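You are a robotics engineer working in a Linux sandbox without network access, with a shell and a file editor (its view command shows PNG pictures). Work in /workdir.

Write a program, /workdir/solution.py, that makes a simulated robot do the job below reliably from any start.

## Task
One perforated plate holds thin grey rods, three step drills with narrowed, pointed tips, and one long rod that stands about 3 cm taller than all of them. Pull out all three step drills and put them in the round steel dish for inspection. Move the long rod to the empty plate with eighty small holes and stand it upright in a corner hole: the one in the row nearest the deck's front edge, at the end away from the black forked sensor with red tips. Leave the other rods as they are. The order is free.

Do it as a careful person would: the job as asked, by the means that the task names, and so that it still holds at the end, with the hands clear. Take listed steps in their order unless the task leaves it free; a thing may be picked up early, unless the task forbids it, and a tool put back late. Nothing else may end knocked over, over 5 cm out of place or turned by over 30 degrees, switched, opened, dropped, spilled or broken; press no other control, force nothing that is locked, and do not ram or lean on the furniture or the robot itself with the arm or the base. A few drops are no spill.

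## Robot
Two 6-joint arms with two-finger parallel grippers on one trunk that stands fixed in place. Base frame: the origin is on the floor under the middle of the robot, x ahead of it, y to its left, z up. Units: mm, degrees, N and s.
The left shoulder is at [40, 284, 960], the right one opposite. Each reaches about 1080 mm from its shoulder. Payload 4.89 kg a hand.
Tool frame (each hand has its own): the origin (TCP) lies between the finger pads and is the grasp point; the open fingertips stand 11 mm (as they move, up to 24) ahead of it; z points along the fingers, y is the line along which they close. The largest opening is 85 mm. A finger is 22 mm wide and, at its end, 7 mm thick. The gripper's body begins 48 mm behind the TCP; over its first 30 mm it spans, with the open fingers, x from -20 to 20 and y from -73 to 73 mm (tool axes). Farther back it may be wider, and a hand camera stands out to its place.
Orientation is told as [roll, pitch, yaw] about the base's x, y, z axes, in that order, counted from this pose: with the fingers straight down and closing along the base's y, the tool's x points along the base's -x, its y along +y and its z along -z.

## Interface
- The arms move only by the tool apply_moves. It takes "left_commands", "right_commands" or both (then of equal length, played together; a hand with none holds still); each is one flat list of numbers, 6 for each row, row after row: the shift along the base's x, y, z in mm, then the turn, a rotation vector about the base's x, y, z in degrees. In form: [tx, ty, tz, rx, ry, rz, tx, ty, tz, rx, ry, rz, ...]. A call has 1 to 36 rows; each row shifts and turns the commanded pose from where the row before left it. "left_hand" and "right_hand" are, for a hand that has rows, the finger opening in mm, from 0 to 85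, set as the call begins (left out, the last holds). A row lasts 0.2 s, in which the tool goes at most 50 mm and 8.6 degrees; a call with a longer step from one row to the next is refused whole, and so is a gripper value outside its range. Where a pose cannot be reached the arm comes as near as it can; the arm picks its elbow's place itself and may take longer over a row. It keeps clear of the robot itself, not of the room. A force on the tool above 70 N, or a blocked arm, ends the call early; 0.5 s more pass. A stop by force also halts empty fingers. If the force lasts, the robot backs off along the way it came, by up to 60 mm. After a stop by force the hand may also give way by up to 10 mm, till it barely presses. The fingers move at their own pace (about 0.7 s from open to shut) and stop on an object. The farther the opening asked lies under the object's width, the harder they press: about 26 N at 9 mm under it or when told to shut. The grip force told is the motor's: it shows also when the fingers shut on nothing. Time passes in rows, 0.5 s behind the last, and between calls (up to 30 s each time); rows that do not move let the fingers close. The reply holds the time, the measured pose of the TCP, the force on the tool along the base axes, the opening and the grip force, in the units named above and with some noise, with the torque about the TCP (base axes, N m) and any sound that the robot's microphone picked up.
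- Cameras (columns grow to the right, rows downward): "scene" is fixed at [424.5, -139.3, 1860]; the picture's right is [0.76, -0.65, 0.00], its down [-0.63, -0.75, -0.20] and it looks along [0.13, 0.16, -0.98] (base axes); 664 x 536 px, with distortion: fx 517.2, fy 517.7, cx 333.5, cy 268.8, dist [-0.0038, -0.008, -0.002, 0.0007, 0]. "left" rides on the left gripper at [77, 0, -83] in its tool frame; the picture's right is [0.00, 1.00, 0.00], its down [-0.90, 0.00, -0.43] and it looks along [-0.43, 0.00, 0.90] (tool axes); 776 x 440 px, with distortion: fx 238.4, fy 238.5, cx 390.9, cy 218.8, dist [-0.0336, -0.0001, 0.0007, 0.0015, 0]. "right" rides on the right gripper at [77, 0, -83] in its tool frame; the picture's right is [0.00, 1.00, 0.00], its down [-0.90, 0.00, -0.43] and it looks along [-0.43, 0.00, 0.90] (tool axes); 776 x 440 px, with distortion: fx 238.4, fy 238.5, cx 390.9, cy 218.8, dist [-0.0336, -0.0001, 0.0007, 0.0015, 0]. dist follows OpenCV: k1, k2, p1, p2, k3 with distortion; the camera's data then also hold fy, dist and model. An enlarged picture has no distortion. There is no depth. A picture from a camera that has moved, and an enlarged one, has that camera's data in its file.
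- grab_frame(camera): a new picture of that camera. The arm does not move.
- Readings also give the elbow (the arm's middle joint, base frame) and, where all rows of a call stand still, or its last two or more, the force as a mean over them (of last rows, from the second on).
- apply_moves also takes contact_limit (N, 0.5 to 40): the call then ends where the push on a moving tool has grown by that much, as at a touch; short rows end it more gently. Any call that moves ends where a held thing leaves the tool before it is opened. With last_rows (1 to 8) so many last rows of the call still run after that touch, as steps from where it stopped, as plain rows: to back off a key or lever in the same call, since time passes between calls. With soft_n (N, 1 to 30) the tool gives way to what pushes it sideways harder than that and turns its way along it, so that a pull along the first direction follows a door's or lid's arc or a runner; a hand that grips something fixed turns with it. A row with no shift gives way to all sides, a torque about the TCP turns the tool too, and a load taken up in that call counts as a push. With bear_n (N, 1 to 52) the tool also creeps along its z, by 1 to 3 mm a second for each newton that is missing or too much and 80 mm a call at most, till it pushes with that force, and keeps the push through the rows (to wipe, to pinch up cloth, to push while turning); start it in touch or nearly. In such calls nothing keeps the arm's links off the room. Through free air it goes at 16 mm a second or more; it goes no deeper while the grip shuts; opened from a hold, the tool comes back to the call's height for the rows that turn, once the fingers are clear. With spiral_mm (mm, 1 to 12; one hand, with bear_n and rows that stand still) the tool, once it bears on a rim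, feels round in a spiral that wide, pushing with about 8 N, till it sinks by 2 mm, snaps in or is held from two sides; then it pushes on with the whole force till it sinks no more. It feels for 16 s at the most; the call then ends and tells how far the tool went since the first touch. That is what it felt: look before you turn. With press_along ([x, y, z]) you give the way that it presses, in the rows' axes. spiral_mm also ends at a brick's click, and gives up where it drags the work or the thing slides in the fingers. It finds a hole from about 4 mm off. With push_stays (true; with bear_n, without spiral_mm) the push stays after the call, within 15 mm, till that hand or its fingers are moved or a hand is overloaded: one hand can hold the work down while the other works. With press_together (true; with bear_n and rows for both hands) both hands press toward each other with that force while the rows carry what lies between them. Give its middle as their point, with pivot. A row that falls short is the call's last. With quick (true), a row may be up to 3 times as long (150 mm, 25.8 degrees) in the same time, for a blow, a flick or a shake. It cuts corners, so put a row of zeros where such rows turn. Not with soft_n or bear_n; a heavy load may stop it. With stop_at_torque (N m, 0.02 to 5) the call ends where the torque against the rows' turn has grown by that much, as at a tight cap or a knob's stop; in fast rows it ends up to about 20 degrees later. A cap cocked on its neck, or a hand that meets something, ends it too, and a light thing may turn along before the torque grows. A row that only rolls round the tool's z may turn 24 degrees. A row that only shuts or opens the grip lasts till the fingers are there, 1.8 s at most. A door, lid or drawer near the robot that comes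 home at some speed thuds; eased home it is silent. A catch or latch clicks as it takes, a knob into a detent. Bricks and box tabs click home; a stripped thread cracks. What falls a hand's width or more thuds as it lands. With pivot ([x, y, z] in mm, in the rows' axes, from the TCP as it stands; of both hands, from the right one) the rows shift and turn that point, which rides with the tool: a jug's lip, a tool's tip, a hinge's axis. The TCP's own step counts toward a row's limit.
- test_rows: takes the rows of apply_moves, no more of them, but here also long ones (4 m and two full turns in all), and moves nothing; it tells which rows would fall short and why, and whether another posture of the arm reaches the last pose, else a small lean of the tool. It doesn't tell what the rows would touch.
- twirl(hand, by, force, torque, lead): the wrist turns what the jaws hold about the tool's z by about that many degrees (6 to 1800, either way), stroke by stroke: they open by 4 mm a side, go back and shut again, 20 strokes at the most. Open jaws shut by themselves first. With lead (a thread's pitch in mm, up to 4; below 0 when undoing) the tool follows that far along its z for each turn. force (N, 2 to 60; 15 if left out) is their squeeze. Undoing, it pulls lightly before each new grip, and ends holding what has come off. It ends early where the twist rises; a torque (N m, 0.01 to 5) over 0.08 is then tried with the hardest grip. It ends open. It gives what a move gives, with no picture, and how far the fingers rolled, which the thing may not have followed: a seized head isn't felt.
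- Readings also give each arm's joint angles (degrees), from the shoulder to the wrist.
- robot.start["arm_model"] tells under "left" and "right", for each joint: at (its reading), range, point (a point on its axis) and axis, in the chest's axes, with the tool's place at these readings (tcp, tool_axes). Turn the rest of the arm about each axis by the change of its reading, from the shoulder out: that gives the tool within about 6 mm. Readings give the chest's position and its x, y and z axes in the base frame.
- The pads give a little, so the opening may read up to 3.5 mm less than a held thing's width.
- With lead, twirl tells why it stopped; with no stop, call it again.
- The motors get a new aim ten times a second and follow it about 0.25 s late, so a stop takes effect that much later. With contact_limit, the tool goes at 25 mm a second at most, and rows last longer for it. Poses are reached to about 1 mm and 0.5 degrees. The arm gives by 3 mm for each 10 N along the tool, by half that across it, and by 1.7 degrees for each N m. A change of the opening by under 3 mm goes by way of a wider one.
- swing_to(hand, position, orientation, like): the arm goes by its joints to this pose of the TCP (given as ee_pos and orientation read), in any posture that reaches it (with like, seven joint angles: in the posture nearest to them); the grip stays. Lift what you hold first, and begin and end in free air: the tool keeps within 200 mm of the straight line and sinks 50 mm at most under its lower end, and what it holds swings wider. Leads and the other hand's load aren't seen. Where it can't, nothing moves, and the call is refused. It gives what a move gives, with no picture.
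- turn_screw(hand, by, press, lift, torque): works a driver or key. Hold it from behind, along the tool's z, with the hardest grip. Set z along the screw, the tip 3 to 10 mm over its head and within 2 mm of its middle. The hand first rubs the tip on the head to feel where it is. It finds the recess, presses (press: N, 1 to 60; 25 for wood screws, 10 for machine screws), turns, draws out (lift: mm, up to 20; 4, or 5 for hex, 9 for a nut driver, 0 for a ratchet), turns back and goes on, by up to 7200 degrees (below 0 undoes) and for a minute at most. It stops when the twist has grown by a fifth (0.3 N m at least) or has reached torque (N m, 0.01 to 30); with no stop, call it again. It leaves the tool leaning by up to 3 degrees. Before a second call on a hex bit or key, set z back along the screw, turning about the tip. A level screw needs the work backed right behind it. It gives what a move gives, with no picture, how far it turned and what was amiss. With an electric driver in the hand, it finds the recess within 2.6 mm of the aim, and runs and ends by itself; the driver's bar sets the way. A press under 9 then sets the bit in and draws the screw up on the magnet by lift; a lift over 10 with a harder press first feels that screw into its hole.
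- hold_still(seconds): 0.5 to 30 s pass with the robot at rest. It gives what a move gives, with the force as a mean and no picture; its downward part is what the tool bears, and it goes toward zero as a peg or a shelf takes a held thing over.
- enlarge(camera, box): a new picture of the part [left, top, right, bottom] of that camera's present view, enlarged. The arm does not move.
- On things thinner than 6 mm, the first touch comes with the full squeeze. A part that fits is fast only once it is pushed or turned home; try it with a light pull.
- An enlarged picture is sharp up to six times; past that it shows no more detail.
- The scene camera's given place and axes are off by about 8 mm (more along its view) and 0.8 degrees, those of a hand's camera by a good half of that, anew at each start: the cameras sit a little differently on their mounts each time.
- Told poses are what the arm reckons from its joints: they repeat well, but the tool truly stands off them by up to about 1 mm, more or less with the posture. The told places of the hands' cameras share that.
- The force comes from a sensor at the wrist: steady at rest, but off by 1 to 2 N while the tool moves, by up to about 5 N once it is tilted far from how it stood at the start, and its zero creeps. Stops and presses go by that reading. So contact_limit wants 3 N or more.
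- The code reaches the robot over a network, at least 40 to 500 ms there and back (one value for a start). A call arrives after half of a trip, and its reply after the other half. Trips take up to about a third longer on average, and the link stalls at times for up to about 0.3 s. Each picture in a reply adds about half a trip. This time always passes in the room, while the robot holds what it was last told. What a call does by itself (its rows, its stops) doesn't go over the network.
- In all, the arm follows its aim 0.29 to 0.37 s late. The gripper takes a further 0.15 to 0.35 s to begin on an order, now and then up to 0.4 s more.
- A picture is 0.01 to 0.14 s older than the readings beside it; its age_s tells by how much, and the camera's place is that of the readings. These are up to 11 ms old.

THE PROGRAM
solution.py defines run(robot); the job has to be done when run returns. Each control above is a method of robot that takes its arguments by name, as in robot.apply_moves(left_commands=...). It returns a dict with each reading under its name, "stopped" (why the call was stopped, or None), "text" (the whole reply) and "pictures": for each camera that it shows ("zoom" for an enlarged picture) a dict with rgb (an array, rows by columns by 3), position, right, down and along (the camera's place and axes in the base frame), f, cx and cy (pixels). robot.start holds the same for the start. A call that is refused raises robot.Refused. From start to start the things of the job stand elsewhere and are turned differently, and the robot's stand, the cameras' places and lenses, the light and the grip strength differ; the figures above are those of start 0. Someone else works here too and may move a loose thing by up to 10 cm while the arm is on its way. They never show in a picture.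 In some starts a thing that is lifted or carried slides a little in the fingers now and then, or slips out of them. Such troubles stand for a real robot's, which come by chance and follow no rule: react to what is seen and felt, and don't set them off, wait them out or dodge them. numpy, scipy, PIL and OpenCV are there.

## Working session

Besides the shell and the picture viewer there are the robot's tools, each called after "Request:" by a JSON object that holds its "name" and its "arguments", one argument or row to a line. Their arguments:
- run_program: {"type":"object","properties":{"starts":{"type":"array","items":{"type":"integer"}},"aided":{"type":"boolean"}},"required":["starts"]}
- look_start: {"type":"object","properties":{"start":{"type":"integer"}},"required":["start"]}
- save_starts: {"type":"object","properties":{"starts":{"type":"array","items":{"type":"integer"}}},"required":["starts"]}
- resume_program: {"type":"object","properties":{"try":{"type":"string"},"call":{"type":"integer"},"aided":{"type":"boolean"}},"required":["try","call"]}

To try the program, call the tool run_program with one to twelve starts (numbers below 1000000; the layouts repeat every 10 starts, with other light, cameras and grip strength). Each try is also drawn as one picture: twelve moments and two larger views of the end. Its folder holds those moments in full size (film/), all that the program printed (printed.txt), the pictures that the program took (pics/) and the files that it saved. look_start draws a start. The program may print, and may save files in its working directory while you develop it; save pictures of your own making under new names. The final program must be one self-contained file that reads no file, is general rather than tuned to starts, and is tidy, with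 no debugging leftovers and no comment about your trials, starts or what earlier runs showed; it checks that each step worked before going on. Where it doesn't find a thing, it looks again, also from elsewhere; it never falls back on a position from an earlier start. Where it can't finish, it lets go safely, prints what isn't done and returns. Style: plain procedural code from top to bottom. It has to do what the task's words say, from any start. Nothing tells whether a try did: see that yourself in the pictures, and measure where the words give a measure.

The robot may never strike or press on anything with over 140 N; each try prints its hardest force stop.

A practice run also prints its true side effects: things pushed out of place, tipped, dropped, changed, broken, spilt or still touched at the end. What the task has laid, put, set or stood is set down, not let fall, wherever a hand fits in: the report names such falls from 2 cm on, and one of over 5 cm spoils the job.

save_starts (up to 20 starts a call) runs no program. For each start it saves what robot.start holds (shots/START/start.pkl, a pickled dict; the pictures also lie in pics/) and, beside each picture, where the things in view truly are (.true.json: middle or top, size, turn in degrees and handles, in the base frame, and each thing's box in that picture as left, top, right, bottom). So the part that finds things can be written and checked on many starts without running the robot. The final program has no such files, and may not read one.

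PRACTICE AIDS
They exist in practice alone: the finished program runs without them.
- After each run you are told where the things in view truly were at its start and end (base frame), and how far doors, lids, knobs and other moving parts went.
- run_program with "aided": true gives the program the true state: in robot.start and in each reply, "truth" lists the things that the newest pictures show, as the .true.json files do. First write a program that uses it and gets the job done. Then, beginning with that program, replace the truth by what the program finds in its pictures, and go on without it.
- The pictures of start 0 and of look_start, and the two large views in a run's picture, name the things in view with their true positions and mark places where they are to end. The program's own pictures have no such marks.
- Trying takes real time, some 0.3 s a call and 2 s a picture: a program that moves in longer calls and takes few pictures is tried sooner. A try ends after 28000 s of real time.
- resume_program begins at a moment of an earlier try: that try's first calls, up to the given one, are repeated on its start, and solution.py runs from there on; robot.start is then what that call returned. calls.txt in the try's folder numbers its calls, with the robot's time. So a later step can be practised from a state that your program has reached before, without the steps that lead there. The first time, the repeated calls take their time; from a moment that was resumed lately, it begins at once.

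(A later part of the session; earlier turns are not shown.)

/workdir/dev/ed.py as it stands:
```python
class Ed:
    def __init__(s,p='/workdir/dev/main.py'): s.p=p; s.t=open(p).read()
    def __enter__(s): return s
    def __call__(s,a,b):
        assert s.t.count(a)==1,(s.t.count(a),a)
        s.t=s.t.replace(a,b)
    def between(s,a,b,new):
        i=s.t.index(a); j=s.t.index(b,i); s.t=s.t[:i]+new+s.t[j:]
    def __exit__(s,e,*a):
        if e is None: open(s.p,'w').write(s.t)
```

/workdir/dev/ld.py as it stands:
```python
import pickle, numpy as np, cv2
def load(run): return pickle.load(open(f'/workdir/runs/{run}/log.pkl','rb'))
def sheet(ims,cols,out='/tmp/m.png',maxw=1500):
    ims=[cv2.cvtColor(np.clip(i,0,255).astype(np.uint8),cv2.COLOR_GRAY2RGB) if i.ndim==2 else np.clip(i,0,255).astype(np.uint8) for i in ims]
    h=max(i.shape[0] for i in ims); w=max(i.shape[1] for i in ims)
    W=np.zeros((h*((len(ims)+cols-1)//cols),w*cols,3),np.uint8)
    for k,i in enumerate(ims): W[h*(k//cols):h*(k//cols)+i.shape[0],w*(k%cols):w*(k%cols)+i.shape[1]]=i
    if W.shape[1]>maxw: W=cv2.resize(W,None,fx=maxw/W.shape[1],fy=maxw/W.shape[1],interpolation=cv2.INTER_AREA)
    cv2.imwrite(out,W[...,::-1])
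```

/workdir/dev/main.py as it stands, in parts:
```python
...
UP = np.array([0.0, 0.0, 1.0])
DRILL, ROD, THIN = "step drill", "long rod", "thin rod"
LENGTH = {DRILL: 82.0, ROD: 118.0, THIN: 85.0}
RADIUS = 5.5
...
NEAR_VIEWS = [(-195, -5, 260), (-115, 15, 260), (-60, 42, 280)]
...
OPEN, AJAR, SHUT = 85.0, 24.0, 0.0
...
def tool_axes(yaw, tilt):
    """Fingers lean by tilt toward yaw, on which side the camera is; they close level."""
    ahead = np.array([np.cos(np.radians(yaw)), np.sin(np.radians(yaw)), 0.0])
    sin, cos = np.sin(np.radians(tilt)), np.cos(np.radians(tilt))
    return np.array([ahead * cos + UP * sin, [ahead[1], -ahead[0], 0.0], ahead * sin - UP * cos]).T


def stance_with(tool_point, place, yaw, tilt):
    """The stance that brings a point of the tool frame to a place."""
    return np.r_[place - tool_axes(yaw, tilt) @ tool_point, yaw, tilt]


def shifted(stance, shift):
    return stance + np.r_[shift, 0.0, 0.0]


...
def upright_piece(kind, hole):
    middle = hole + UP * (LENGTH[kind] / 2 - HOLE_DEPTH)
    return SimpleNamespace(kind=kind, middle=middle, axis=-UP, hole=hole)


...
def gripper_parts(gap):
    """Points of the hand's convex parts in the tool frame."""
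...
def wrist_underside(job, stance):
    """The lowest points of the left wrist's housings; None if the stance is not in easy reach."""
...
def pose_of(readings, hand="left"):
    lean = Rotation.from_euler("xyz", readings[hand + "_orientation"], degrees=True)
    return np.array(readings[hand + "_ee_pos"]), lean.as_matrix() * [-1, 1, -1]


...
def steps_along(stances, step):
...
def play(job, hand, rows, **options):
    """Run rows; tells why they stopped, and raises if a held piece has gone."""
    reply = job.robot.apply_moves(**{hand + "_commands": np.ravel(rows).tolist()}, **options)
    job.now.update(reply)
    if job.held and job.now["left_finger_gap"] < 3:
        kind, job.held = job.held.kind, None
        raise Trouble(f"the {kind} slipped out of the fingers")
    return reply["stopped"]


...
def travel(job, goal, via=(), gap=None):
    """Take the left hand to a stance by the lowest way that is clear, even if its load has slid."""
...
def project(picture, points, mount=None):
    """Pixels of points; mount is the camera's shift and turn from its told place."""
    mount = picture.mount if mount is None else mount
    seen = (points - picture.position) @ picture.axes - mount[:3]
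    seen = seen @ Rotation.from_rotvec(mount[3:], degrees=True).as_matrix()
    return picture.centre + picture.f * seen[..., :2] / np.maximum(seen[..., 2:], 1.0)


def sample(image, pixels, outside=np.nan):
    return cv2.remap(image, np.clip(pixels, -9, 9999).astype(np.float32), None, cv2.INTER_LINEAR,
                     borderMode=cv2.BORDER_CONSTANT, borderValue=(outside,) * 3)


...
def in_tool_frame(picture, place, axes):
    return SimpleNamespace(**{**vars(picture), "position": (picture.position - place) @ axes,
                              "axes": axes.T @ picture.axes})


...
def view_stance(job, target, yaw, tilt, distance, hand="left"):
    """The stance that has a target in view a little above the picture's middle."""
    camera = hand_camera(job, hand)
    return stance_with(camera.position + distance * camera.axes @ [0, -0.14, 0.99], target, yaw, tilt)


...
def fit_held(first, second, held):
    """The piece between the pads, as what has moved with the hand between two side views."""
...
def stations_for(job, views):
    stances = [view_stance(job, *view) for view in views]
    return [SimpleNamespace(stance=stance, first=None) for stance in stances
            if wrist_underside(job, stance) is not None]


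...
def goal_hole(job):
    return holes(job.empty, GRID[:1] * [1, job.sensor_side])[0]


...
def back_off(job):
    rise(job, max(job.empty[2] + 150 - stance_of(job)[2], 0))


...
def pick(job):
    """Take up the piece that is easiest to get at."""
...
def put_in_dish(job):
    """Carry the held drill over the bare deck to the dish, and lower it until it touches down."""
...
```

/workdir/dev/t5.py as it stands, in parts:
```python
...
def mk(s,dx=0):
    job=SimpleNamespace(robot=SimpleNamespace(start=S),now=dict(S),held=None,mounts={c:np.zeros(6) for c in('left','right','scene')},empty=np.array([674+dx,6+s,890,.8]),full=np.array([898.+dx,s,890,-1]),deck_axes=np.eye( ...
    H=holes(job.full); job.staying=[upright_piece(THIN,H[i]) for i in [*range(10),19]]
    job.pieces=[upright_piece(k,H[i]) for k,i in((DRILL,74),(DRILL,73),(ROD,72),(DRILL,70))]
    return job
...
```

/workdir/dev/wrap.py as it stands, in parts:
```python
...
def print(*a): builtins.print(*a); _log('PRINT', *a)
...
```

```bash
cd /workdir && head -50 runs/005_start0/log.txt | cut -c1-250
```

```text
>> survey
   r 3.5 13 [ 360.  -540.1 1180.   249.8  -45.1] gap 85.2    
   l 5.6 6 [ 700.1  230.4 1199.8 -180.    -0. ] gap 85.2 {'left_hand': 85.0}   
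   cpu spot_plate 5.3
   r 13.3 2 [ 352.4 -526.7 1160.1  250.3  -45.1] gap 85.2    
   l 15.8 7 [ 657.5   15.7 1054.9 -195.    -4.6] gap 85.2 {'left_hand': 85.0}   
   l 20.1 12 [ 690.9   52.8 1050.1 -114.9   14.7] gap 85.2 {'left_hand': 85.0}   
   l 24.0 10 [ 613.8  116.2 1030.4  -59.8   42.1] gap 85.2 {'left_hand': 85.0}   
   l 32.2 18 [ 399.1 -154.1 1061.4 -180.4    9.9] gap 85.2 {'left_hand': 85.0}   
   l 35.2 8 [ 422.2  115.2 1059.1 -179.7   15. ] gap 85.2 {'left_hand': 85.0}   
   l 38.3 8 [ 422.1  385.  1058.8 -180.2   15.1] gap 85.2 {'left_hand': 85.0}   
   l 42.6 14 [ 655.1  320.8 1049.   -90.    25.1] gap 85.2 {'left_hand': 85.0}   
   l 45.5 7 [ 892.3  354.7 1030.   -70.2   34.9] gap 85.2 {'left_hand': 85.0}   
   cpu spot_plate 3.8
   l 53.5 7 [ 874.2  127.  1044.8  -79.8   44.6] gap 85.2 {'left_hand': 85.0}   
   l 56.9 7 [ 793.6   77.6 1044.1  -35.1   45.4] gap 85.2 {'left_hand': 85.0}   
   l 59.6 4 [ 840.5   59.1 1081.3  -45.2   27. ] gap 85.2 {'left_hand': 85.0}   
FOUND D [673.8   6.5 889.4   0.9] C [897.7   0.5 889.5  -0.9] dish [ 419.3 -121.5  799.4] mounts [ 2.1 -4.1  9.4  0.5 -0.2 -0.2] [ 4.7  2.1 -4.1 -0.2  0.  -0.4] thin 11
FOUND   step drill [957.4 -77.8 905.5] [ -0.  -0. -10.] ([958.0, -79.0, 906.0], 0, 10.0)
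FOUND   long rod [958.  -43.4 923.5] [ -0.  -0. -10.] ([958.0, -44.0, 924.0], 0, -90.0)
FOUND   step drill [958.2 -26.2 905.5] [ -0.  -0. -10.] ([958.0, -27.0, 906.0], 0, -40.0)
FOUND   step drill [958.5  -9.  905.5] [ -0.  -0. -10.] ([959.0, -10.0, 906.0], 0, -90.0)
>> pick
PLAN step drill [957.4 -77.8 905.5] None
   cpu plan_grip 4.3
PLAN long rod [958.  -43.4 923.5] (3.3, array([955.9, -23.2, 936.2, -84. ,  70. ]), 24.0, array([-5. ,  0. , 23.4]), 70)
   cpu plan_grip 5.1
PLAN step drill [958.2 -26.2 905.5] (6.7, array([957.1,  -9.4, 919.6, -86. ,  70. ]), 24.0, array([-7.5,  0. , 20.6]), 70)
   cpu plan_grip 4.2
PLAN step drill [958.5  -9.  905.5] (7.8, array([956.7,   7.7, 919.6, -84. ,  70. ]), 24.0, array([-7.5,  0. , 20.6]), 70)
   l 80.6 9 [ 956.2    8.6 1029.2  -83.9   70. ] gap 24.0 {'left_hand': 24.0}   long [-80.9   3.6  85.3] tilt 0
   l 87.4 29 [955.9   8.  919.5 -83.8  70.1] gap 23.6 {'contact_limit': 5}   step [-6.5 -1.2 21.7] tilt 0
   l 89.7 4 [956.4   8.5 919.8 -83.8  70. ] gap 10.8 {'left_hand': 0.0}   step [-6.6  0.4 22.2] tilt 0
   l 92.3 8 [956.3   8.4 954.8 -83.8  70. ] gap 10.8 {'contact_limit': 15}   step [-6.6  0.3 22.1] tilt 0
   l 94.2 5 [ 956.7    8.2 1025.1  -83.8   69.7] gap 10.8    step [-6.9 -0.3 22.1] tilt 1
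>> put_in_dish
PRINT put_in_dish: there is no clear way for the hand
   l 95.7 2 [ 956.7    8.2 1039.2  -83.8   69.7] gap 10.8    step [-7.  -0.3 22.1] tilt 1
>> put_in_dish
PRINT put_in_dish: there is no clear way for the hand
   l 97.1 2 [ 956.7    8.3 1038.8  -83.9   70. ] gap 10.8    step [-6.7 -0.4 22. ] tilt 0
>> put_in_dish
PRINT put_in_dish: there is no clear way for the hand
   l 98.7 2 [ 956.7    8.2 1039.7  -83.9   70. ] gap 10.8    step [-6.3 -0.3 22.9] tilt 0
>> put_in_dish
PRINT put_in_dish: there is no clear way for the hand
   l 100.0 1 [ 956.8    8.2 1039.6  -83.8   69.6] gap 10.8    step [-6.4 -0.2 21.9] tilt 1
>> put_in_dish
PRINT put_in_dish: there is no clear way for the hand
   l 101.3 1 [ 956.8    8.2 1039.5  -83.7   69.6] gap 10.8    step [-6.3 -0.2 21.9] tilt 1
```

```bash
cd /workdir/dev && python - <<'E'
from t5 import *
import main
job=mk(0); job.pieces=job.pieces[1:]
job.held=SimpleNamespace(kind=DRILL,middle=np.array([-7.5,0,20.6]),axis=np.array([-.94,0,.342]))
job.now['left_finger_gap']=10.8
main.stance_of=lambda job,h='left':np.array([956.7,8.2,1025.1,-83.8,69.7])
c0=main.clearance
def c(job,st,p,b):
    r=c0(job,st,p,b)
    if r<=8: print(st,r)
    return r
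main.clearance=c
try: put_in_dish(job)
except Trouble as t: print(t)
E
```

```text
[ 951.5   42.5 1017.1  -83.8   69.7] -inf
[ 951.5   42.5 1017.1  -83.8   69.7] -inf
[ 951.5   42.5 1017.1  -83.8   69.7] -inf
[ 951.5   42.5 1017.1  -83.8   69.7] -inf
[ 951.5   42.5 1017.1  -83.8   69.7] -inf
[ 951.5   42.5 1017.1  -83.8   69.7] -inf
[ 951.5   42.5 1017.1  -83.8   69.7] -inf
[ 951.5   42.5 1017.1  -83.8   69.7] -inf
[ 951.5   42.5 1022.   -83.8   69.7] -inf
[ 951.5   42.5 1042.   -83.8   69.7] -inf
[ 951.5   42.5 1062.   -83.8   69.7] -inf
[ 951.5   42.5 1082.   -83.8   69.7] -inf
[ 899.6   47.8 1004.6  -83.8   69.7] -inf
[ 899.6   47.8 1004.6  -83.8   69.7] -inf
[ 899.6   47.8 1004.6  -83.8   69.7] -inf
[ 899.6   47.8 1004.6  -83.8   69.7] -inf
[ 899.6   47.8 1004.6  -83.8   69.7] -inf
[ 899.6   47.8 1007.9  -83.8   69.7] -inf
[ 898.    49.  1011.1  -83.8   69.7] -inf
[ 898.    49.  1014.5  -83.8   69.7] -inf
[ 898.    49.  1022.   -83.8   69.7] -inf
[ 898.    49.  1042.   -83.8   69.7] -inf
[ 898.    49.  1062.   -83.8   69.7] -inf
[ 898.    49.  1082.   -83.8   69.7] -inf
there is no clear way for the hand
```

```bash
cd /workdir/dev && python - <<'E'
from ed import Ed
with Ed() as r:
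    r("134.0, 242.0, 100.0, 810.0","134.0, 242.0, 100.0, 813.0")
    r("> 0.93 or abs(roll)","> 0.955 or abs(roll)")
    r("""        ((-150, -48, 48, 0, 40), (-295, -52, 52, 0, 45)),
""","""        ((-150, -46, 46, 0, 22), (-295, -52, 52, 0, 24)),
        ((-150, -30, 30, 22, 42), (-295, -34, 34, 24, 47)),
""")
    r("range(50, 76, 5), (8, 12)","range(50, 71, 5), (8, 12)")
    r("""        if wrist_underside(job, shifted(stance, 110 * UP)) is not None:
""","""        if wrist_underside(job, shifted(stance, [4, 0, 125])) is not None:
""")
    r("merit = 0.3 * bite - 0.1 * abs(along) - 0.1 * abs(skew)","merit = 0.3 * bite - 0.1 * abs(along) - 0.1 * abs(skew) - 0.03 * abs(yaw + 60) * (tilt > 45)")
E
cat > t6.py <<'E'
from t5 import *
import main
cur={}
main.stance_of=lambda job,h='left':cur['s'].copy()
def mv(job,st,hand='left',step=45,gap=None,touch=None):
    if len(st)>1 and V: print('      way',np.round(st).astype(int).tolist())
    bad=[s for s in steps_along([cur['s'],*st],20) if wrist_underside(job,s) is None]
    if bad: print('   UNREACH',bad[0],len(bad))
    cur['s']=np.array(st[-1],float)
    if gap is not None: job.now['left_finger_gap']=gap
    return False
main.move=mv
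def sf(job,g): job.now['left_finger_gap']=max(g,10.8); return max(g,10.8)
main.set_fingers=sf; main.measure_held=lambda j:None; main.find_dish=lambda j:True
def cd(job): travel(job, view_stance(job, job.dish, -180, 15, 250), gap=OPEN); job.to_do.remove(DRILL)
def ce(job):
    for st in stations_for(job,[(job.empty[:3],*v) for v in NEAR_VIEWS]): mv(job,[st.stance],gap=85)
    job.staying.append(upright_piece(ROD,goal_hole(job)))
main.check_dish=cd; main.check_empty_plate=ce
V=0
if __name__=='__main__':
  for s,dx,dish in ((-50,0,(420,-157)),(50,0,(311,370)),(0,0,(460,100)),(-100,0,(330,-257)),(0,50,(400,470))):
    job=mk(s,dx); job.dish[:2]=dish; job.to_do=[ROD]+[DRILL]*3; cur['s']=np.array([840,59+s,1081,-45,27.]); V=s==-50
    print(s,dx)
    while job.pieces:
        try:
            t=time.time(); pick(job); print('  ',job.held.kind,cur['s'],job.held.middle,round(time.time()-t)); (stand_rod if job.held.kind==ROD else put_in_dish)(job); back_off(job)
        except Trouble as e: print(e); break
E
python t6.py; cat main.py wrap.py > ../solution.py
```

```text
-50 0
      way [[840, 9, 1081, -45, 27], [955, -43, 1030, -78, 70], [955, -43, 1030, -78, 70]]
   step drill [ 955.2  -43.2 1025.1  -78.    70. ] [-7.5  0.  20.6] 10
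      way [[955, -43, 1025, -78, 70], [929, 141, 1025, -78, 70], [794, 146, 986, -112, 40], [694, 211, 947, -146, 10], [524, 211, 908, -180, -20], [406, -47, 908, -180, -20], [406, -47, 908, -180, -20]]
      way [[406, -47, 908, -180, -20], [406, -157, 883, -180, -20], [406, -157, 883, -180, -20]]
      way [[406, -157, 922, -180, -20], [463, -158, 950, -180, 15], [463, -158, 950, -180, 15]]
      way [[463, -158, 1040, -180, 15], [954, -61, 1030, -76, 70], [954, -61, 1030, -76, 70]]
   step drill [ 954.4  -60.5 1025.1  -76.    70. ] [-7.5  0.  20.6] 7
      way [[954, -61, 1025, -76, 70], [929, 141, 1025, -76, 70], [794, 146, 986, -111, 40], [694, 211, 947, -145, 10], [524, 211, 908, -180, -20], [406, -47, 908, -180, -20], [406, -47, 908, -180, -20]]
      way [[406, -47, 908, -180, -20], [406, -145, 883, -180, -20], [406, -145, 883, -180, -20]]
      way [[406, -145, 922, -180, -20], [463, -158, 950, -180, 15], [463, -158, 950, -180, 15]]
      way [[463, -158, 1040, -180, 15], [954, -86, 1046, -62, 65], [954, -86, 1046, -62, 65]]
   long rod [ 953.7  -85.8 1041.4  -62.    65. ] [-7.3  0.  13.8] 3
      way [[954, -86, 1090, -62, 65], [610, -114, 1090, -65, 65], [610, -114, 1031, -65, 65]]
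      way [[615, 59, 1040, -60, 42], [950, -114, 1031, -62, 60], [950, -114, 1031, -62, 60]]
   step drill [ 949.7 -113.6 1026.4  -62.    60. ] [-4.9  0.  22.2] 1
      way [[950, -114, 1026, -62, 60], [929, 141, 1026, -62, 60], [794, 146, 989, -101, 32], [694, 211, 951, -141, 3], [524, 211, 913, -180, -25], [406, -47, 913, -180, -25], [406, -47, 913, -180, -25]]
      way [[406, -47, 913, -180, -25], [406, -169, 888, -180, -25], [406, -169, 888, -180, -25]]
      way [[406, -169, 927, -180, -25], [463, -158, 950, -180, 15], [463, -158, 950, -180, 15]]
50 0
   step drill [ 955.2   56.8 1025.1  -78.    70. ] [-7.5  0.  20.6] 13
there is no clear way for the hand
0 0
   step drill [ 955.2    6.8 1025.1  -78.    70. ] [-7.5  0.  20.6] 12
   step drill [ 954.9  -10.4 1025.1  -78.    70. ] [-7.5  0.  20.6] 7
   long rod [ 953.7  -35.8 1041.4  -62.    65. ] [-7.3  0.  13.8] 4
   step drill [ 953.5  -62.1 1026.9  -76.    65. ] [-7.3  0.  22. ] 1
-100 0
   step drill [ 950.5  -91.1 1023.7  -66.    70. ] [-5.   0.  23.4] 7
   step drill [ 950.2 -108.3 1023.7  -66.    70. ] [-5.   0.  23.4] 5
   long rod [ 953.4 -135.9 1041.4  -60.    65. ] [-7.3  0.  13.8] 2
   UNREACH [ 953.4 -135.9 1090.   -60.    65. ] 1
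the fingers cannot get at what is left
0 50
   step drill [1000.5    8.9 1023.7  -66.    70. ] [-5.   0.  23.4] 9
   step drill [ 999.2   -6.  1020.9  -66.    70. ] [-1.5  0.  24.8] 6
   long rod [1002.9  -36.3 1041.4  -56.    65. ] [-7.3  0.  13.8] 2
   step drill [ 994.2  -63.6 1029.7  -48.    55. ] [-3.8  0.  27.1] 2
```

```bash
cd /workdir/dev && python - <<'E'
import json,glob,numpy as np
for s in range(10):
    T=json.load(open(glob.glob(f'/workdir/shots/{s}/pics/*scene.true.json')[0]))
    T=T if isinstance(T,list) else T.get('things',T)
    d=[t['centre'] for t in T if t['name']=='weighing dish']; r=[t['centre'] for t in T if t['name']=='long carbide rod']
    print(s,d,r,[round(np.hypot(x[0]-14-83-40,x[1]-284)) for x in d])
E
```

```text
0 [[420.0, -121.0, 820.0]] [[958.0, -44.0, 924.0]] [494]
1 [[419.0, -154.0, 820.0]] [[958.0, -94.0, 924.0]] [521]
2 [[413.0, 189.0, 820.0]] [[958.0, 6.0, 924.0]] [292]
3 [[384.0, 21.0, 820.0]] [[958.0, -44.0, 924.0]] [361]
4 [[311.0, -33.0, 820.0]] [[958.0, -44.0, 924.0]] [362]
5 [[311.0, -28.0, 820.0]] [[958.0, -94.0, 924.0]] [357]
6 [[348.0, 370.0, 820.0]] [[958.0, 6.0, 924.0]] [228]
7 [[463.0, 22.0, 820.0]] [[958.0, -44.0, 924.0]] [418]
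8 [[357.0, -157.0, 820.0]] [[958.0, -94.0, 924.0]] [493]
9 [[332.0, 2.0, 820.0]] [[958.0, 6.0, 924.0]] [343]
```

View /workdir/runs/005_start0/film.png

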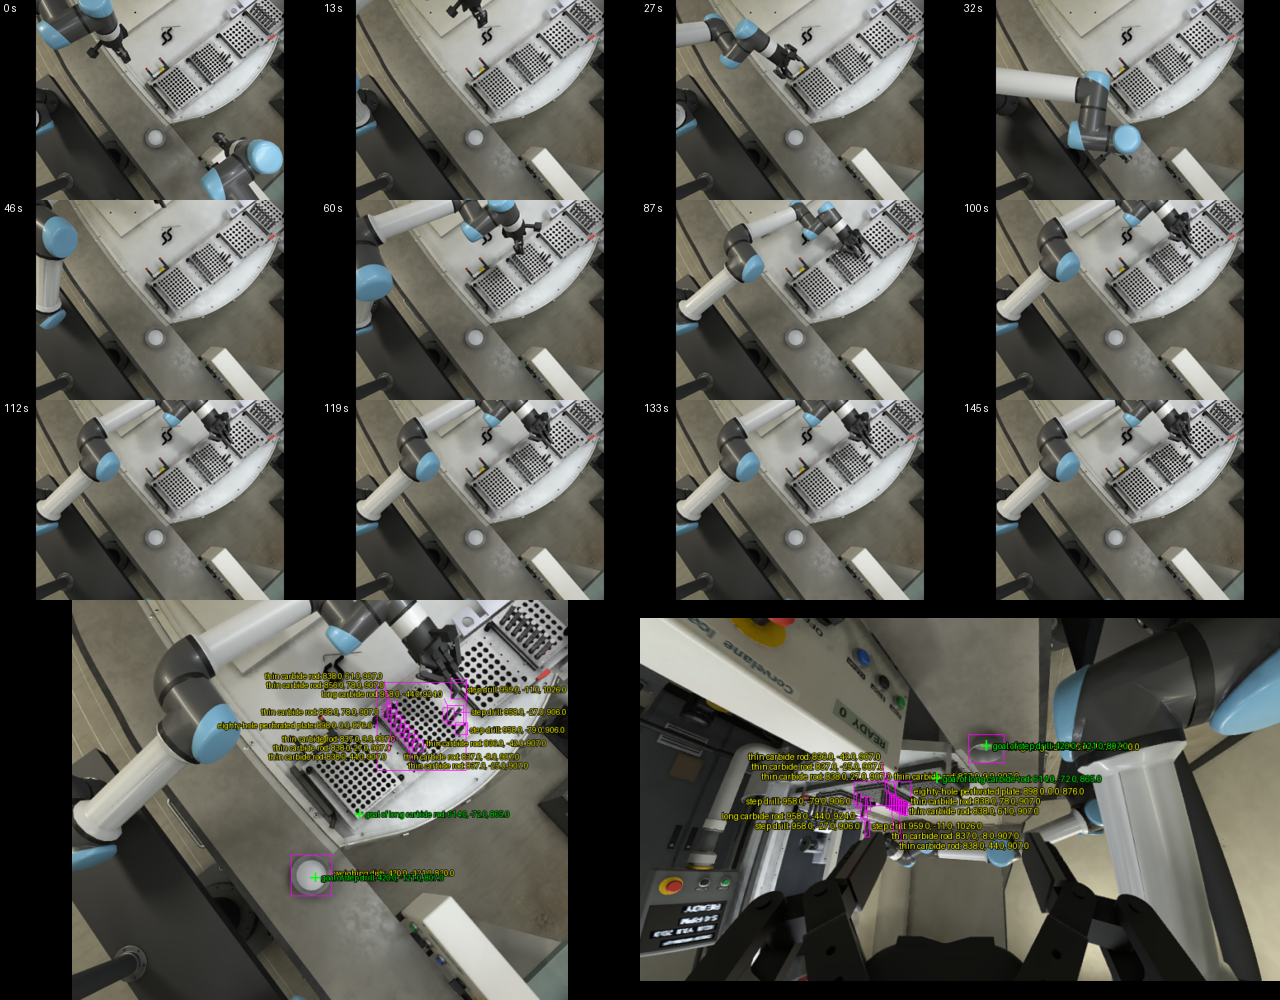

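```bash
cd /workdir/dev && python - <<'E'
from ed import Ed
with Ed() as r:
    r("134.0, 242.0, 100.0, 813.0","134.0, 242.0, 100.0, 815.0")
    r("merit = 0.3 * bite - 0.1","merit = 2 * np.sqrt(bite) - 0.1")
    r("""        if best and merit + 7.5 < best[0]:
            break
        if wrist_underside(job, shifted(stance, [4, 0, 125])) is not None:
            room = clearance(job, stance, np.concatenate(gripper_parts(gap)), blocks)
            merit += min(room, 6) + 0.05 * room
""","""        if best and merit + 5.5 < best[0]:
            break
        if in_reach(job, shifted(stance, [1, 0, 120])):
            room = clearance(job, stance, np.concatenate(gripper_parts(gap)), blocks)
            merit += min(room, 5) + 0.05 * room - 2 * (not in_reach(job, shifted(stance, [8, 0, 125])))
""")
    r("    room = 30.0\n","    room = 10.0\n")
    r("points[:, 2] < top + 10]","points[:, 2] < top + room / 3]" if 0 else "points[:, 2] < top + 4]")
    r('''def clearance(''','''def in_reach(job, stance):
    return wrist_underside(job, stance) is not None


def clearance(''')
    r('''"""The room between the left hand and the blocks; room''','''"""The room between the left hand and the blocks, up to 10 mm; room''')
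    r("""for stance in stances
            if wrist_underside(job, stance) is not None]""","for stance in stances if in_reach(job, stance)]")
    r("    in_reach = np.linalg.norm(sheet","    near_pads = np.linalg.norm(sheet"); r("np.arange(-60, 61), in_reach)","np.arange(-60, 61), near_pads)")
    r("""    dip = abs(tool_axes(-180, tilt)[2] @ job.held.axis) * LENGTH[job.held.kind] / 2 + RADIUS
    return stance_with(job.held.middle, place + dip * UP, -180, tilt)
""","""    cramped = not all(in_reach(job, np.r_[job.dish + [-40, y, 0], -180, -25]) for y in (-110, 0, 110))
    dip = abs(tool_axes(0, tilt)[2] @ job.held.axis) * LENGTH[job.held.kind] / 2 + RADIUS
    return stance_with(job.held.middle, place + dip * UP, 0 if cramped else -180, tilt)
""")
E
python t6.py | grep -v " way \["; cat main.py wrap.py > ../solution.py
```

```text
-50 0
   step drill [ 955.2  -43.2 1025.1  -78.    70. ] [-7.5  0.  20.6] 10
   step drill [ 953.8  -60.7 1025.1  -74.    70. ] [-7.5  0.  20.6] 6
   long rod [ 953.7  -85.8 1041.4  -62.    65. ] [-7.3  0.  13.8] 3
   step drill [ 949.7 -113.6 1026.4  -62.    60. ] [-4.9  0.  22.2] 0
50 0
   step drill [ 955.2   56.8 1025.1  -78.    70. ] [-7.5  0.  20.6] 10
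there is no clear way for the hand
0 0
   step drill [ 955.2    6.8 1025.1  -78.    70. ] [-7.5  0.  20.6] 10
   long rod [ 956.2  -34.9 1041.4  -78.    65. ] [-7.3  0.  13.8] 6
   step drill [ 952.1  -11.3 1025.1  -68.    70. ] [-7.5  0.  20.6] 4
   step drill [ 953.5  -62.1 1025.1  -76.    70. ] [-7.5  0.  20.6] 0
-100 0
   step drill [ 950.5  -91.1 1023.7  -66.    70. ] [-5.   0.  23.4] 8
   step drill [ 950.2 -108.3 1023.7  -66.    70. ] [-5.   0.  23.4] 5
   long rod [ 953.2 -136.1 1041.4  -58.    65. ] [-7.3  0.  13.8] 2
   step drill [ 947.7 -164.9 1026.4  -54.    60. ] [-4.9  0.  22.2] 1
0 50
   step drill [1000.5    8.9 1023.7  -66.    70. ] [-5.   0.  23.4] 9
   step drill [ 999.5   -8.5 1024.1  -64.    65. ] [-3.3  0.  24. ] 6
   long rod [1002.4  -36.7 1042.4  -52.    60. ] [-6.9  0.  14.7] 2
   step drill [ 997.   -65.8 1030.9  -50.    55. ] [-6.8  0.  24.9] 2
```

Request:
{"name": "run_program", "arguments": {
  "starts": [1,6],
  "aided": true
}}

```text
start 1: the program ran to its end; ended at 427 s after 177 calls; force stops 0; side effects: none; picture: runs/006_start1/film.png
truly, at the start (base frame, mm): step drill middle [958.0, -129.0, 906.0], turned 10.0 degrees; weighing dish middle [419.0, -154.0, 820.0], turned 147.0 degrees; step drill middle [959.0, -60.0, 906.0], turned -90.0 degrees; step drill middle [958.0, -77.0, 906.0], turned -40.0 degrees; long carbide rod middle [958.0, -94.0, 924.0], turned -90.0 degrees; plate D row 1 hole 10 top [614.0, -122.0, 865.0], turned -89.0 degrees; green start button middle [536.0, -435.0, 850.0], slid to -0.0 (shut 0.0, open 4.0); black stop button middle [536.0, -485.0, 850.0], slid to -0.0 (shut 0.0, open 4.0); eighty-hole perforated plate middle [674.0, -44.0, 876.0], turned -89.0 degrees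; blue count clear button middle [536.0, -535.0, 850.0], slid to -0.0 (shut 0.0, open 4.0); console emergency stop middle [519.0, -650.0, 935.0], slid to 0.0 (shut 0.0, open 8.0); thin carbide rod middle [838.0, 28.0, 907.0], turned -90.0 degrees; cell light switch middle [531.0, -606.0, 852.0], turned to 90.0 degrees (shut 0.0, open 90.0); thin carbide rod middle [838.0, 11.0, 907.0], turned -53.0 degrees; thin carbide rod middle [838.0, -6.0, 907.0], turned -16.0 degrees; thin carbide rod middle [856.0, 28.0, 907.0], turned -90.0 degrees
truly, at the end (base frame, mm): step drill middle [417.0, -145.0, 818.0], turned -92.0 degrees; weighing dish middle [419.0, -154.0, 820.0], turned 148.0 degrees; step drill middle [419.0, -164.0, 823.0], turned 89.0 degrees; step drill middle [419.0, -156.0, 816.0], turned -90.0 degrees; long carbide rod middle [614.0, -122.0, 924.0], turned -92.0 degrees; plate D row 1 hole 10 top [614.0, -122.0, 865.0], turned -89.0 degrees; console emergency stop middle [519.0, -650.0, 935.0], slid to 0.0 (shut 0.0, open 8.0); eighty-hole perforated plate middle [674.0, -44.0, 876.0], turned -89.0 degrees; cell light switch middle [531.0, -606.0, 852.0], turned to 90.0 degrees (shut 0.0, open 90.0); blue count clear button middle [536.0, -535.0, 850.0], slid to -0.0 (shut 0.0, open 4.0); green start button middle [536.0, -435.0, 850.0], slid to -0.0 (shut 0.0, open 4.0); black stop button middle [536.0, -485.0, 850.0], slid to -0.0 (shut 0.0, open 4.0); thin carbide rod middle [836.0, -126.0, 907.0], turned -117.0 degrees; thin carbide rod middle [836.0, -109.0, 907.0], turned -154.0 degrees; thin carbide rod middle [836.0, -92.0, 907.0], turned 169.0 degrees; thin carbide rod middle [837.0, -75.0, 907.0], turned 132.0 degrees
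truly, parts that move: green start button slides from 0 (shut) to 4 (open) mm: -0 at the start, -0 to -0 on the way, -0 at the end; black stop button slides from 0 (shut) to 4 (open) mm: -0 at the start, -0 to -0 on the way, -0 at the end; blue count clear button slides from 0 (shut) to 4 (open) mm: -0 at the start, -0 to -0 on the way, -0 at the end; console emergency stop slides from 0 (shut) to 8 (open) mm: 0 at the start, 0 to 0 on the way, 0 at the end; cell light switch turns from 0 (shut) to 90 (open) degrees: 90 at the start, 90 to 90 on the way, 90 at the end; main switch turns from 0 (shut) to 90 (open) degrees: 90 at the start, 90 to 90 on the way, 90 at the end; jaws drawer slides from 0 (shut) to 420 (open) mm: 0 at the start, 0 to 0 on the way, 0 at the end
put_in_dish: the step drill slipped out of the fingers
  ret = umr_sum(arr, axis, dtype, out, keepdims, where=where)
stand_rod: the long rod does not show between the fingers
put_in_dish: the step drill does not show between the fingers
Done: the three step drills lie in the dish and the long rod stands in its hole.

start 6: the program ran to its end; ended at 161 s after 79 calls; force stops 0; side effects: drill is still touched; picture: runs/006_start6/film.png
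truly, at the start (base frame, mm): step drill middle [958.0, -29.0, 906.0], turned 10.0 degrees; weighing dish middle [348.0, 370.0, 820.0], turned -174.0 degrees; step drill middle [959.0, 40.0, 906.0], turned -90.0 degrees; step drill middle [958.0, 23.0, 906.0], turned -40.0 degrees; long carbide rod middle [958.0, 6.0, 924.0], turned -90.0 degrees; plate D row 1 hole 10 top [614.0, -22.0, 865.0], turned -89.0 degrees; green start button middle [536.0, -335.0, 850.0], slid to -0.0 (shut 0.0, open 4.0); black stop button middle [536.0, -385.0, 850.0], slid to -0.0 (shut 0.0, open 4.0); blue count clear button middle [536.0, -435.0, 850.0], slid to -0.0 (shut 0.0, open 4.0); thin carbide rod middle [838.0, 128.0, 907.0], turned -90.0 degrees; cranked gripper jaw middle [823.0, 348.0, 806.0], turned -90.0 degrees; thin carbide rod middle [838.0, 111.0, 907.0], turned -53.0 degrees; console emergency stop middle [519.0, -550.0, 935.0], slid to 0.0 (shut 0.0, open 8.0); thin carbide rod middle [856.0, 128.0, 907.0], turned -90.0 degrees; eighty-hole perforated plate middle [674.0, 56.0, 876.0], turned -89.0 degrees; thin carbide rod middle [838.0, 94.0, 907.0], turned -16.0 degrees
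truly, at the end (base frame, mm): step drill middle [958.0, -29.0, 906.0], turned 10.0 degrees; weighing dish middle [348.0, 370.0, 820.0], turned -174.0 degrees; step drill middle [958.0, 40.0, 1026.0], turned -90.0 degrees; step drill middle [958.0, 23.0, 906.0], turned -40.0 degrees; long carbide rod middle [958.0, 6.0, 924.0], turned -90.0 degrees; plate D row 1 hole 10 top [614.0, -22.0, 865.0], turned -89.0 degrees; eighty-hole perforated plate middle [898.0, 50.0, 876.0], turned -91.0 degrees; thin carbide rod middle [837.0, 59.0, 907.0], turned 58.0 degrees; thin carbide rod middle [837.0, 42.0, 907.0], turned 95.0 degrees; thin carbide rod middle [838.0, 77.0, 907.0], turned 21.0 degrees; thin carbide rod middle [837.0, 25.0, 907.0], turned 132.0 degrees; thin carbide rod middle [856.0, 128.0, 907.0], turned -90.0 degrees; thin carbide rod middle [838.0, 94.0, 907.0], turned -16.0 degrees; thin carbide rod middle [836.0, 8.0, 907.0], turned 169.0 degrees; thin carbide rod middle [838.0, 111.0, 907.0], turned -53.0 degrees; thin carbide rod middle [836.0, -9.0, 907.0], turned -154.0 degrees
truly, parts that move: green start button slides from 0 (shut) to 4 (open) mm: -0 at the start, -0 to -0 on the way, -0 at the end; black stop button slides from 0 (shut) to 4 (open) mm: -0 at the start, -0 to -0 on the way, -0 at the end; blue count clear button slides from 0 (shut) to 4 (open) mm: -0 at the start, -0 to -0 on the way, -0 at the end; console emergency stop slides from 0 (shut) to 8 (open) mm: 0 at the start, 0 to 0 on the way, 0 at the end; cell light switch turns from 0 (shut) to 90 (open) degrees: 90 at the start, 90 to 90 on the way, 90 at the end; main switch turns from 0 (shut) to 90 (open) degrees: 90 at the start, 90 to 90 on the way, 90 at the end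; jaws drawer slides from 0 (shut) to 420 (open) mm: 0 at the start, 0 to 0 on the way, 0 at the end
put_in_dish: there is no clear way for the hand
put_in_dish: there is no clear way for the hand
put_in_dish: there is no clear way for the hand
put_in_dish: there is no clear way for the hand
put_in_dish: there is no clear way for the hand
put_in_dish: there is no clear way for the hand
put_in_dish: there is no clear way for the hand
put_in_dish: there is no clear way for the hand
put_in_dish: there is no clear way for the hand
put_in_dish: there is no clear way for the hand
put_in_dish: there is no clear way for the hand
put_in_dish: there is no clear way for the hand
put_in_dish: there is no clear way for the hand
put_in_dish: there is no clear way for the hand
put_in_dish: there is no clear way for the hand
put_in_dish: there is no clear way for the hand
put_in_dish: there is no clear way for the hand
put_in_dish: there is no clear way for the hand
put_in_dish: there is no clear way for the hand
put_in_dish: there is no clear way for the hand
put_in_dish: there is no clear way for the hand
put_in_dish: there is no clear way for the hand
put_in_dish: there is no clear way for the hand
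put_in_dish: there is no clear way for the hand
put_in_dish: there is no clear way for the hand
put_in_dish: there is no clear way for the hand
put_in_dish: there is no clear way for the hand
put_in_dish: there is no clear way for the hand
put_in_dish: there is no clear way for the hand
put_in_dish: there is no clear way for the hand
put_in_dish: there is no clear way for the hand
put_in_dish: there is no clear way for the hand
put_in_dish: there is no clear way for the hand
put_in_dish: there is no clear way for the hand
put_in_dish: there is no clear way for the hand
put_in_dish: there is no clear way for the hand
put_in_dish: there is no clear way for the hand
put_in_dish: there is no clear way for the hand
put_in_dish: there is no clear way for the hand
lay_aside: there is no clear way for the hand
Not done: the long rod does not stand in its hole
Not done: a step drill is not in the dish
Not done: a step drill is not in the dish
Not done: a step drill is not in the dish
```

```bash
cd /workdir && grep -vE "^   l|^   r|PLAN|cpu|>> (measure|pick|check)" runs/006_start1/log.txt | cut -c1-200; grep -B6 -A2 "slipped" runs/006_start1/log.txt | cut -c1-220; grep -A18 ">> stand_rod" runs/006_start1/log.txt | tail -12 | cut -c1-220
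```

```text
>> survey
FOUND D [673.3 -43.6 888.8   0.7] C [897.1 -49.6 888.5  -1.1] dish [ 417.3 -153.6  798.8] mounts [ 1.9  0.4 10.4 -0.3  0.1  0.2] [-0.3 -3.8 -0.1 -0.  -0.1 -0.4] thin 11
FOUND   step drill [ 956.5 -128.2  904.5] [ -0.  -0. -10.] ([958.0, -129.0, 906.0], 0, 10.0)
FOUND   long rod [957.1 -93.8 922.5] [ -0.  -0. -10.] ([958.0, -94.0, 924.0], 0, -90.0)
FOUND   step drill [957.5 -76.6 904.5] [ -0.  -0. -10.] ([958.0, -77.0, 906.0], 0, -40.0)
FOUND   step drill [957.8 -59.4 904.5] [ -0.  -0. -10.] ([959.0, -60.0, 906.0], 0, -90.0)
>> put_in_dish
PRINT put_in_dish: the step drill slipped out of the fingers
>> search
DISH True [ 418.3 -153.6  798.8] [[419.0, -154.0, 820.0]]
COVER 0.0 ['long rod', 'step drill', 'step drill', 'step drill']
   bar 1.92 [551.8 158.3 804.1] [9.8 2.1 0. ]
   bar 1.24 [547.8 152.3 824.1] [10.  0.  0.]
   bar 0.72 [557.8 172.3 846.1] [9.1 4.1 0. ]
   bar 0.6 [597.8 186.3 866.1] [9.1 4.1 0. ]
   bar 0.58 [573.8 180.3 880.1] [9.8 2.1 0. ]
   bar 0.49 [579.8 182.3 894.1] [9.8 2.1 0. ]
   bar 0.48 [667.8 208.3 919.1] [9.5 3.1 0. ]
FALLEN 2.89 [548.6 158.5 804.1] [9.9 1.3 0. ]
FOUND D [673.5 -43.7 888.6   0.7] C [897.2 -49.6 888.1  -1.1] dish [ 418.3 -153.6  798.8] mounts [ 1.9  0.4 10.4 -0.3  0.1  0.2] [-0.3 -3.8 -0.1 -0.  -0.1 -0.4] thin 11
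FOUND   step drill [ 956.6 -128.2  904.1] [ -0.  -0. -10.] ([957.0, -129.0, 906.0], 0, 10.0)
FOUND   long rod [957.3 -93.8 922.1] [ -0.  -0. -10.] ([958.0, -94.0, 924.0], 0, -90.0)
FOUND   step drill [957.6 -76.6 904.1] [ -0.  -0. -10.] ([958.0, -77.0, 906.0], 0, -40.0)
FOUND   step drill [548.6 158.5 804.1] [9.9 1.3 0. ] ([547.0, 162.0, 812.0], 81, 109.0)
>> put_in_dish
   bar 0.37 [-7.   0.  20.2] [-9.3  0.   3.6]
MEASURED [-7.   0.  20.2] slant 69.0 tilt 88.5 true step [-9.  -0.5 20.2] tilt 90
DISH True [ 417.3 -153.6  798.8] [[419.0, -154.0, 820.0]]
DISH True [ 418.3 -153.6  798.8] [[419.0, -154.0, 820.0]]
COVER 0.22 ['long rod', 'step drill', 'step drill']
>> stand_rod
   bar 0.2 [-18.2   0.   17.4] [-8.9  0.   4.5]
PRINT stand_rod: the long rod does not show between the fingers
>> stand_rod
   bar 0.3 [-18.2   0.   19.5] [-9.2  0.   3.9]
MEASURED [-18.2   0.   19.5] slant 67.0 tilt 2.1 true long [-4.4  0.5 14.1] tilt 0
>> put_in_dish
   bar 0.28 [-4.9  0.  23. ] [-8.4  0.   5.4]
MEASURED [-4.9  0.  23. ] slant 57.0 tilt 81.9 true step [-6.1  0.2 23.9] tilt 83
DISH True [ 417.3 -153.6  798.8] [[419.0, -154.0, 820.0]]
DISH True [ 418.3 -153.6  798.8] [[419.0, -154.0, 820.0]]
COVER 0.4 ['step drill']
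>> put_in_dish
   bar 0.2 [-33.6   0.   54.5] [-3.6  0.   9.3]
PRINT put_in_dish: the step drill does not show between the fingers
>> put_in_dish
   bar 0.23 [ 5.6  0.  18.8] [-9.2  0.   3.9]
MEASURED [ 5.6  0.  18.8] slant 67.0 tilt 81.8 true step [ 4.1 -0.1 17.5] tilt 81
DISH True [ 418.3 -153.6  798.8] [[419.0, -154.0, 820.0]]
DISH True [ 418.3 -153.6  798.8] [[419.0, -154.0, 820.0]]
COVER 0.55 []
PRINT Done: the three step drills lie in the dish and the long rod stands in its hole.
   l 77.0 9 [ 954.4  -42.6 1028.2  -78.    70. ] gap 24.4 {'left_hand': 24.0}   long [-80.5   6.9  83.6] tilt 0
   l 83.7 29 [954.2 -42.7 919.5 -77.9  70.1] gap 24.4 {'contact_limit': 5}   step [-6.6 -1.1 21.4] tilt 0
   l 85.9 4 [954.7 -42.5 919.6 -78.3  70. ] gap 10.8 {'left_hand': 0.0}   step [-6.7  0.3 21.4] tilt 0
   l 88.4 8 [954.8 -43.2 954.3 -78.4  70. ] gap 10.8 {'contact_limit': 15}   step [-6.6  0.2 20.6] tilt 0
   l 90.3 5 [ 954.5  -43.3 1024.5  -77.9   70.1] gap 10.8    step [-6.6  0.3 21.6] tilt 1
>> put_in_dish
PRINT put_in_dish: the step drill slipped out of the fingers
   l 99.2 8 [ 559.2  212.1 1038.4 -173.1  -13.8] gap 0.0    
>> search
   l 284.0 3 [ 609.3 -111.8 1012.9  -65.1   66.9] gap 10.8    long [-5.8  1.  14.2] tilt 2
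   l 289.0 24 [ 609.7 -111.8  959.   -65.    66.9] gap 10.8 {'contact_limit': 4} stopped in row 21 (left hand): the force on the tool changed by as much as was asked; the commanded pose now l  long [-4.9  0.4 14.1] tilt 
   l 295.0 5 [ 610.2 -111.   934.4  -65.2   66.3] gap 10.8 {'bear_n': 6, 'spiral_mm': 5, 'press_along': [0, 0, -1]} stopped in row 5 (left hand): it sank and bears again, or is held from two sides; the commanded pose is 
   l 297.2 4 [ 610.2 -111.   934.4  -65.2   66.3] gap 20.0 {'left_hand': 20}   long [-4.9  1.  14.8] tilt 0
   l 299.5 7 [ 610.4 -111.2 1033.9  -65.3   66.2] gap 20.0    long [-96.    1.1  54.7] tilt 0
   l 300.9 2 [ 610.5 -111.5 1039.   -65.3   66.2] gap 20.0    long [-100.8    1.    56.5] tilt 0
>> check_empty_plate
   l 306.0 21 [ 664.2  -37.6 1035.5 -195.    -5.1] gap 84.8 {'left_hand': 85.0}   
   l 310.0 13 [ 697.    -3.6 1028.8 -115.2   15.3] gap 84.8 {'left_hand': 85.0}   
   l 313.5 10 [ 620.1   60.8 1012.2  -59.8   41.8] gap 84.8 {'left_hand': 85.0}   
   l 317.2 3 [ 620.    60.5 1038.9  -59.9   41.7] gap 84.8    
>> pick
```

```bash
cd /workdir/dev && cat > lg.py <<'E'
from main import *
from ld import load, sheet
import pickle
np.set_printoptions(precision=1,suppress=True,linewidth=200,legacy='1.25')
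def full(e):
    p=e['pic']; rgb=p.rgb.astype(np.float32); return SimpleNamespace(**{**vars(p),'rgb':rgb,'grey':rgb.mean(2)})
def held_pairs(run):
    L=load(run); out=[]; i=0
    while i<len(L)-1:
        if L[i]['tag'].endswith('measure_held') and L[i+1]['tag'].endswith('measure_held'): out.append((L[i],L[i+1])); i+=2
        else: i+=1
    return out
E
cat > t7.py <<'E'
from lg import *
import main,sys
ims=[]; b0=main.best_bar; keep={}
def bb(signs,sh,*a): r=b0(signs,sh,*a); keep.update(s=signs,sh=sh,r=r); return r
main.best_bar=bb
for a,b in held_pairs(sys.argv[1]):
    P=[in_tool_frame(full(e),*pose_of(e['now'])) for e in (a,b)]
    try: fit_held(*P,a['job']['held'])
    except Trouble: pass
    print(keep['r']); ims+=[255*(sample(p.rgb,project(p,keep['sh']),0.)/255)**.7 for p in P]+[keep['s']*255]
sheet(ims,6,maxw=1800)
E
python t7.py 006_start1
```

```text
(0.3699060082435608, array([-7. ,  0. , 20.2]), array([-0.9,  0. ,  0.4]))
(0.19846269488334656, array([-18.2,   0. ,  17.4]), array([-0.9,  0. ,  0.5]))
(0.2996138334274292, array([-18.2,   0. ,  19.5]), array([-0.9,  0. ,  0.4]))
(0.2813881039619446, array([-4.9,  0. , 23. ]), array([-0.8,  0. ,  0.5]))
(0.19942550361156464, array([-33.6,   0. ,  54.5]), array([-0.4,  0. ,  0.9]))
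(0.2253081202507019, array([ 5.6,  0. , 18.8]), array([-0.9,  0. ,  0.4]))
```

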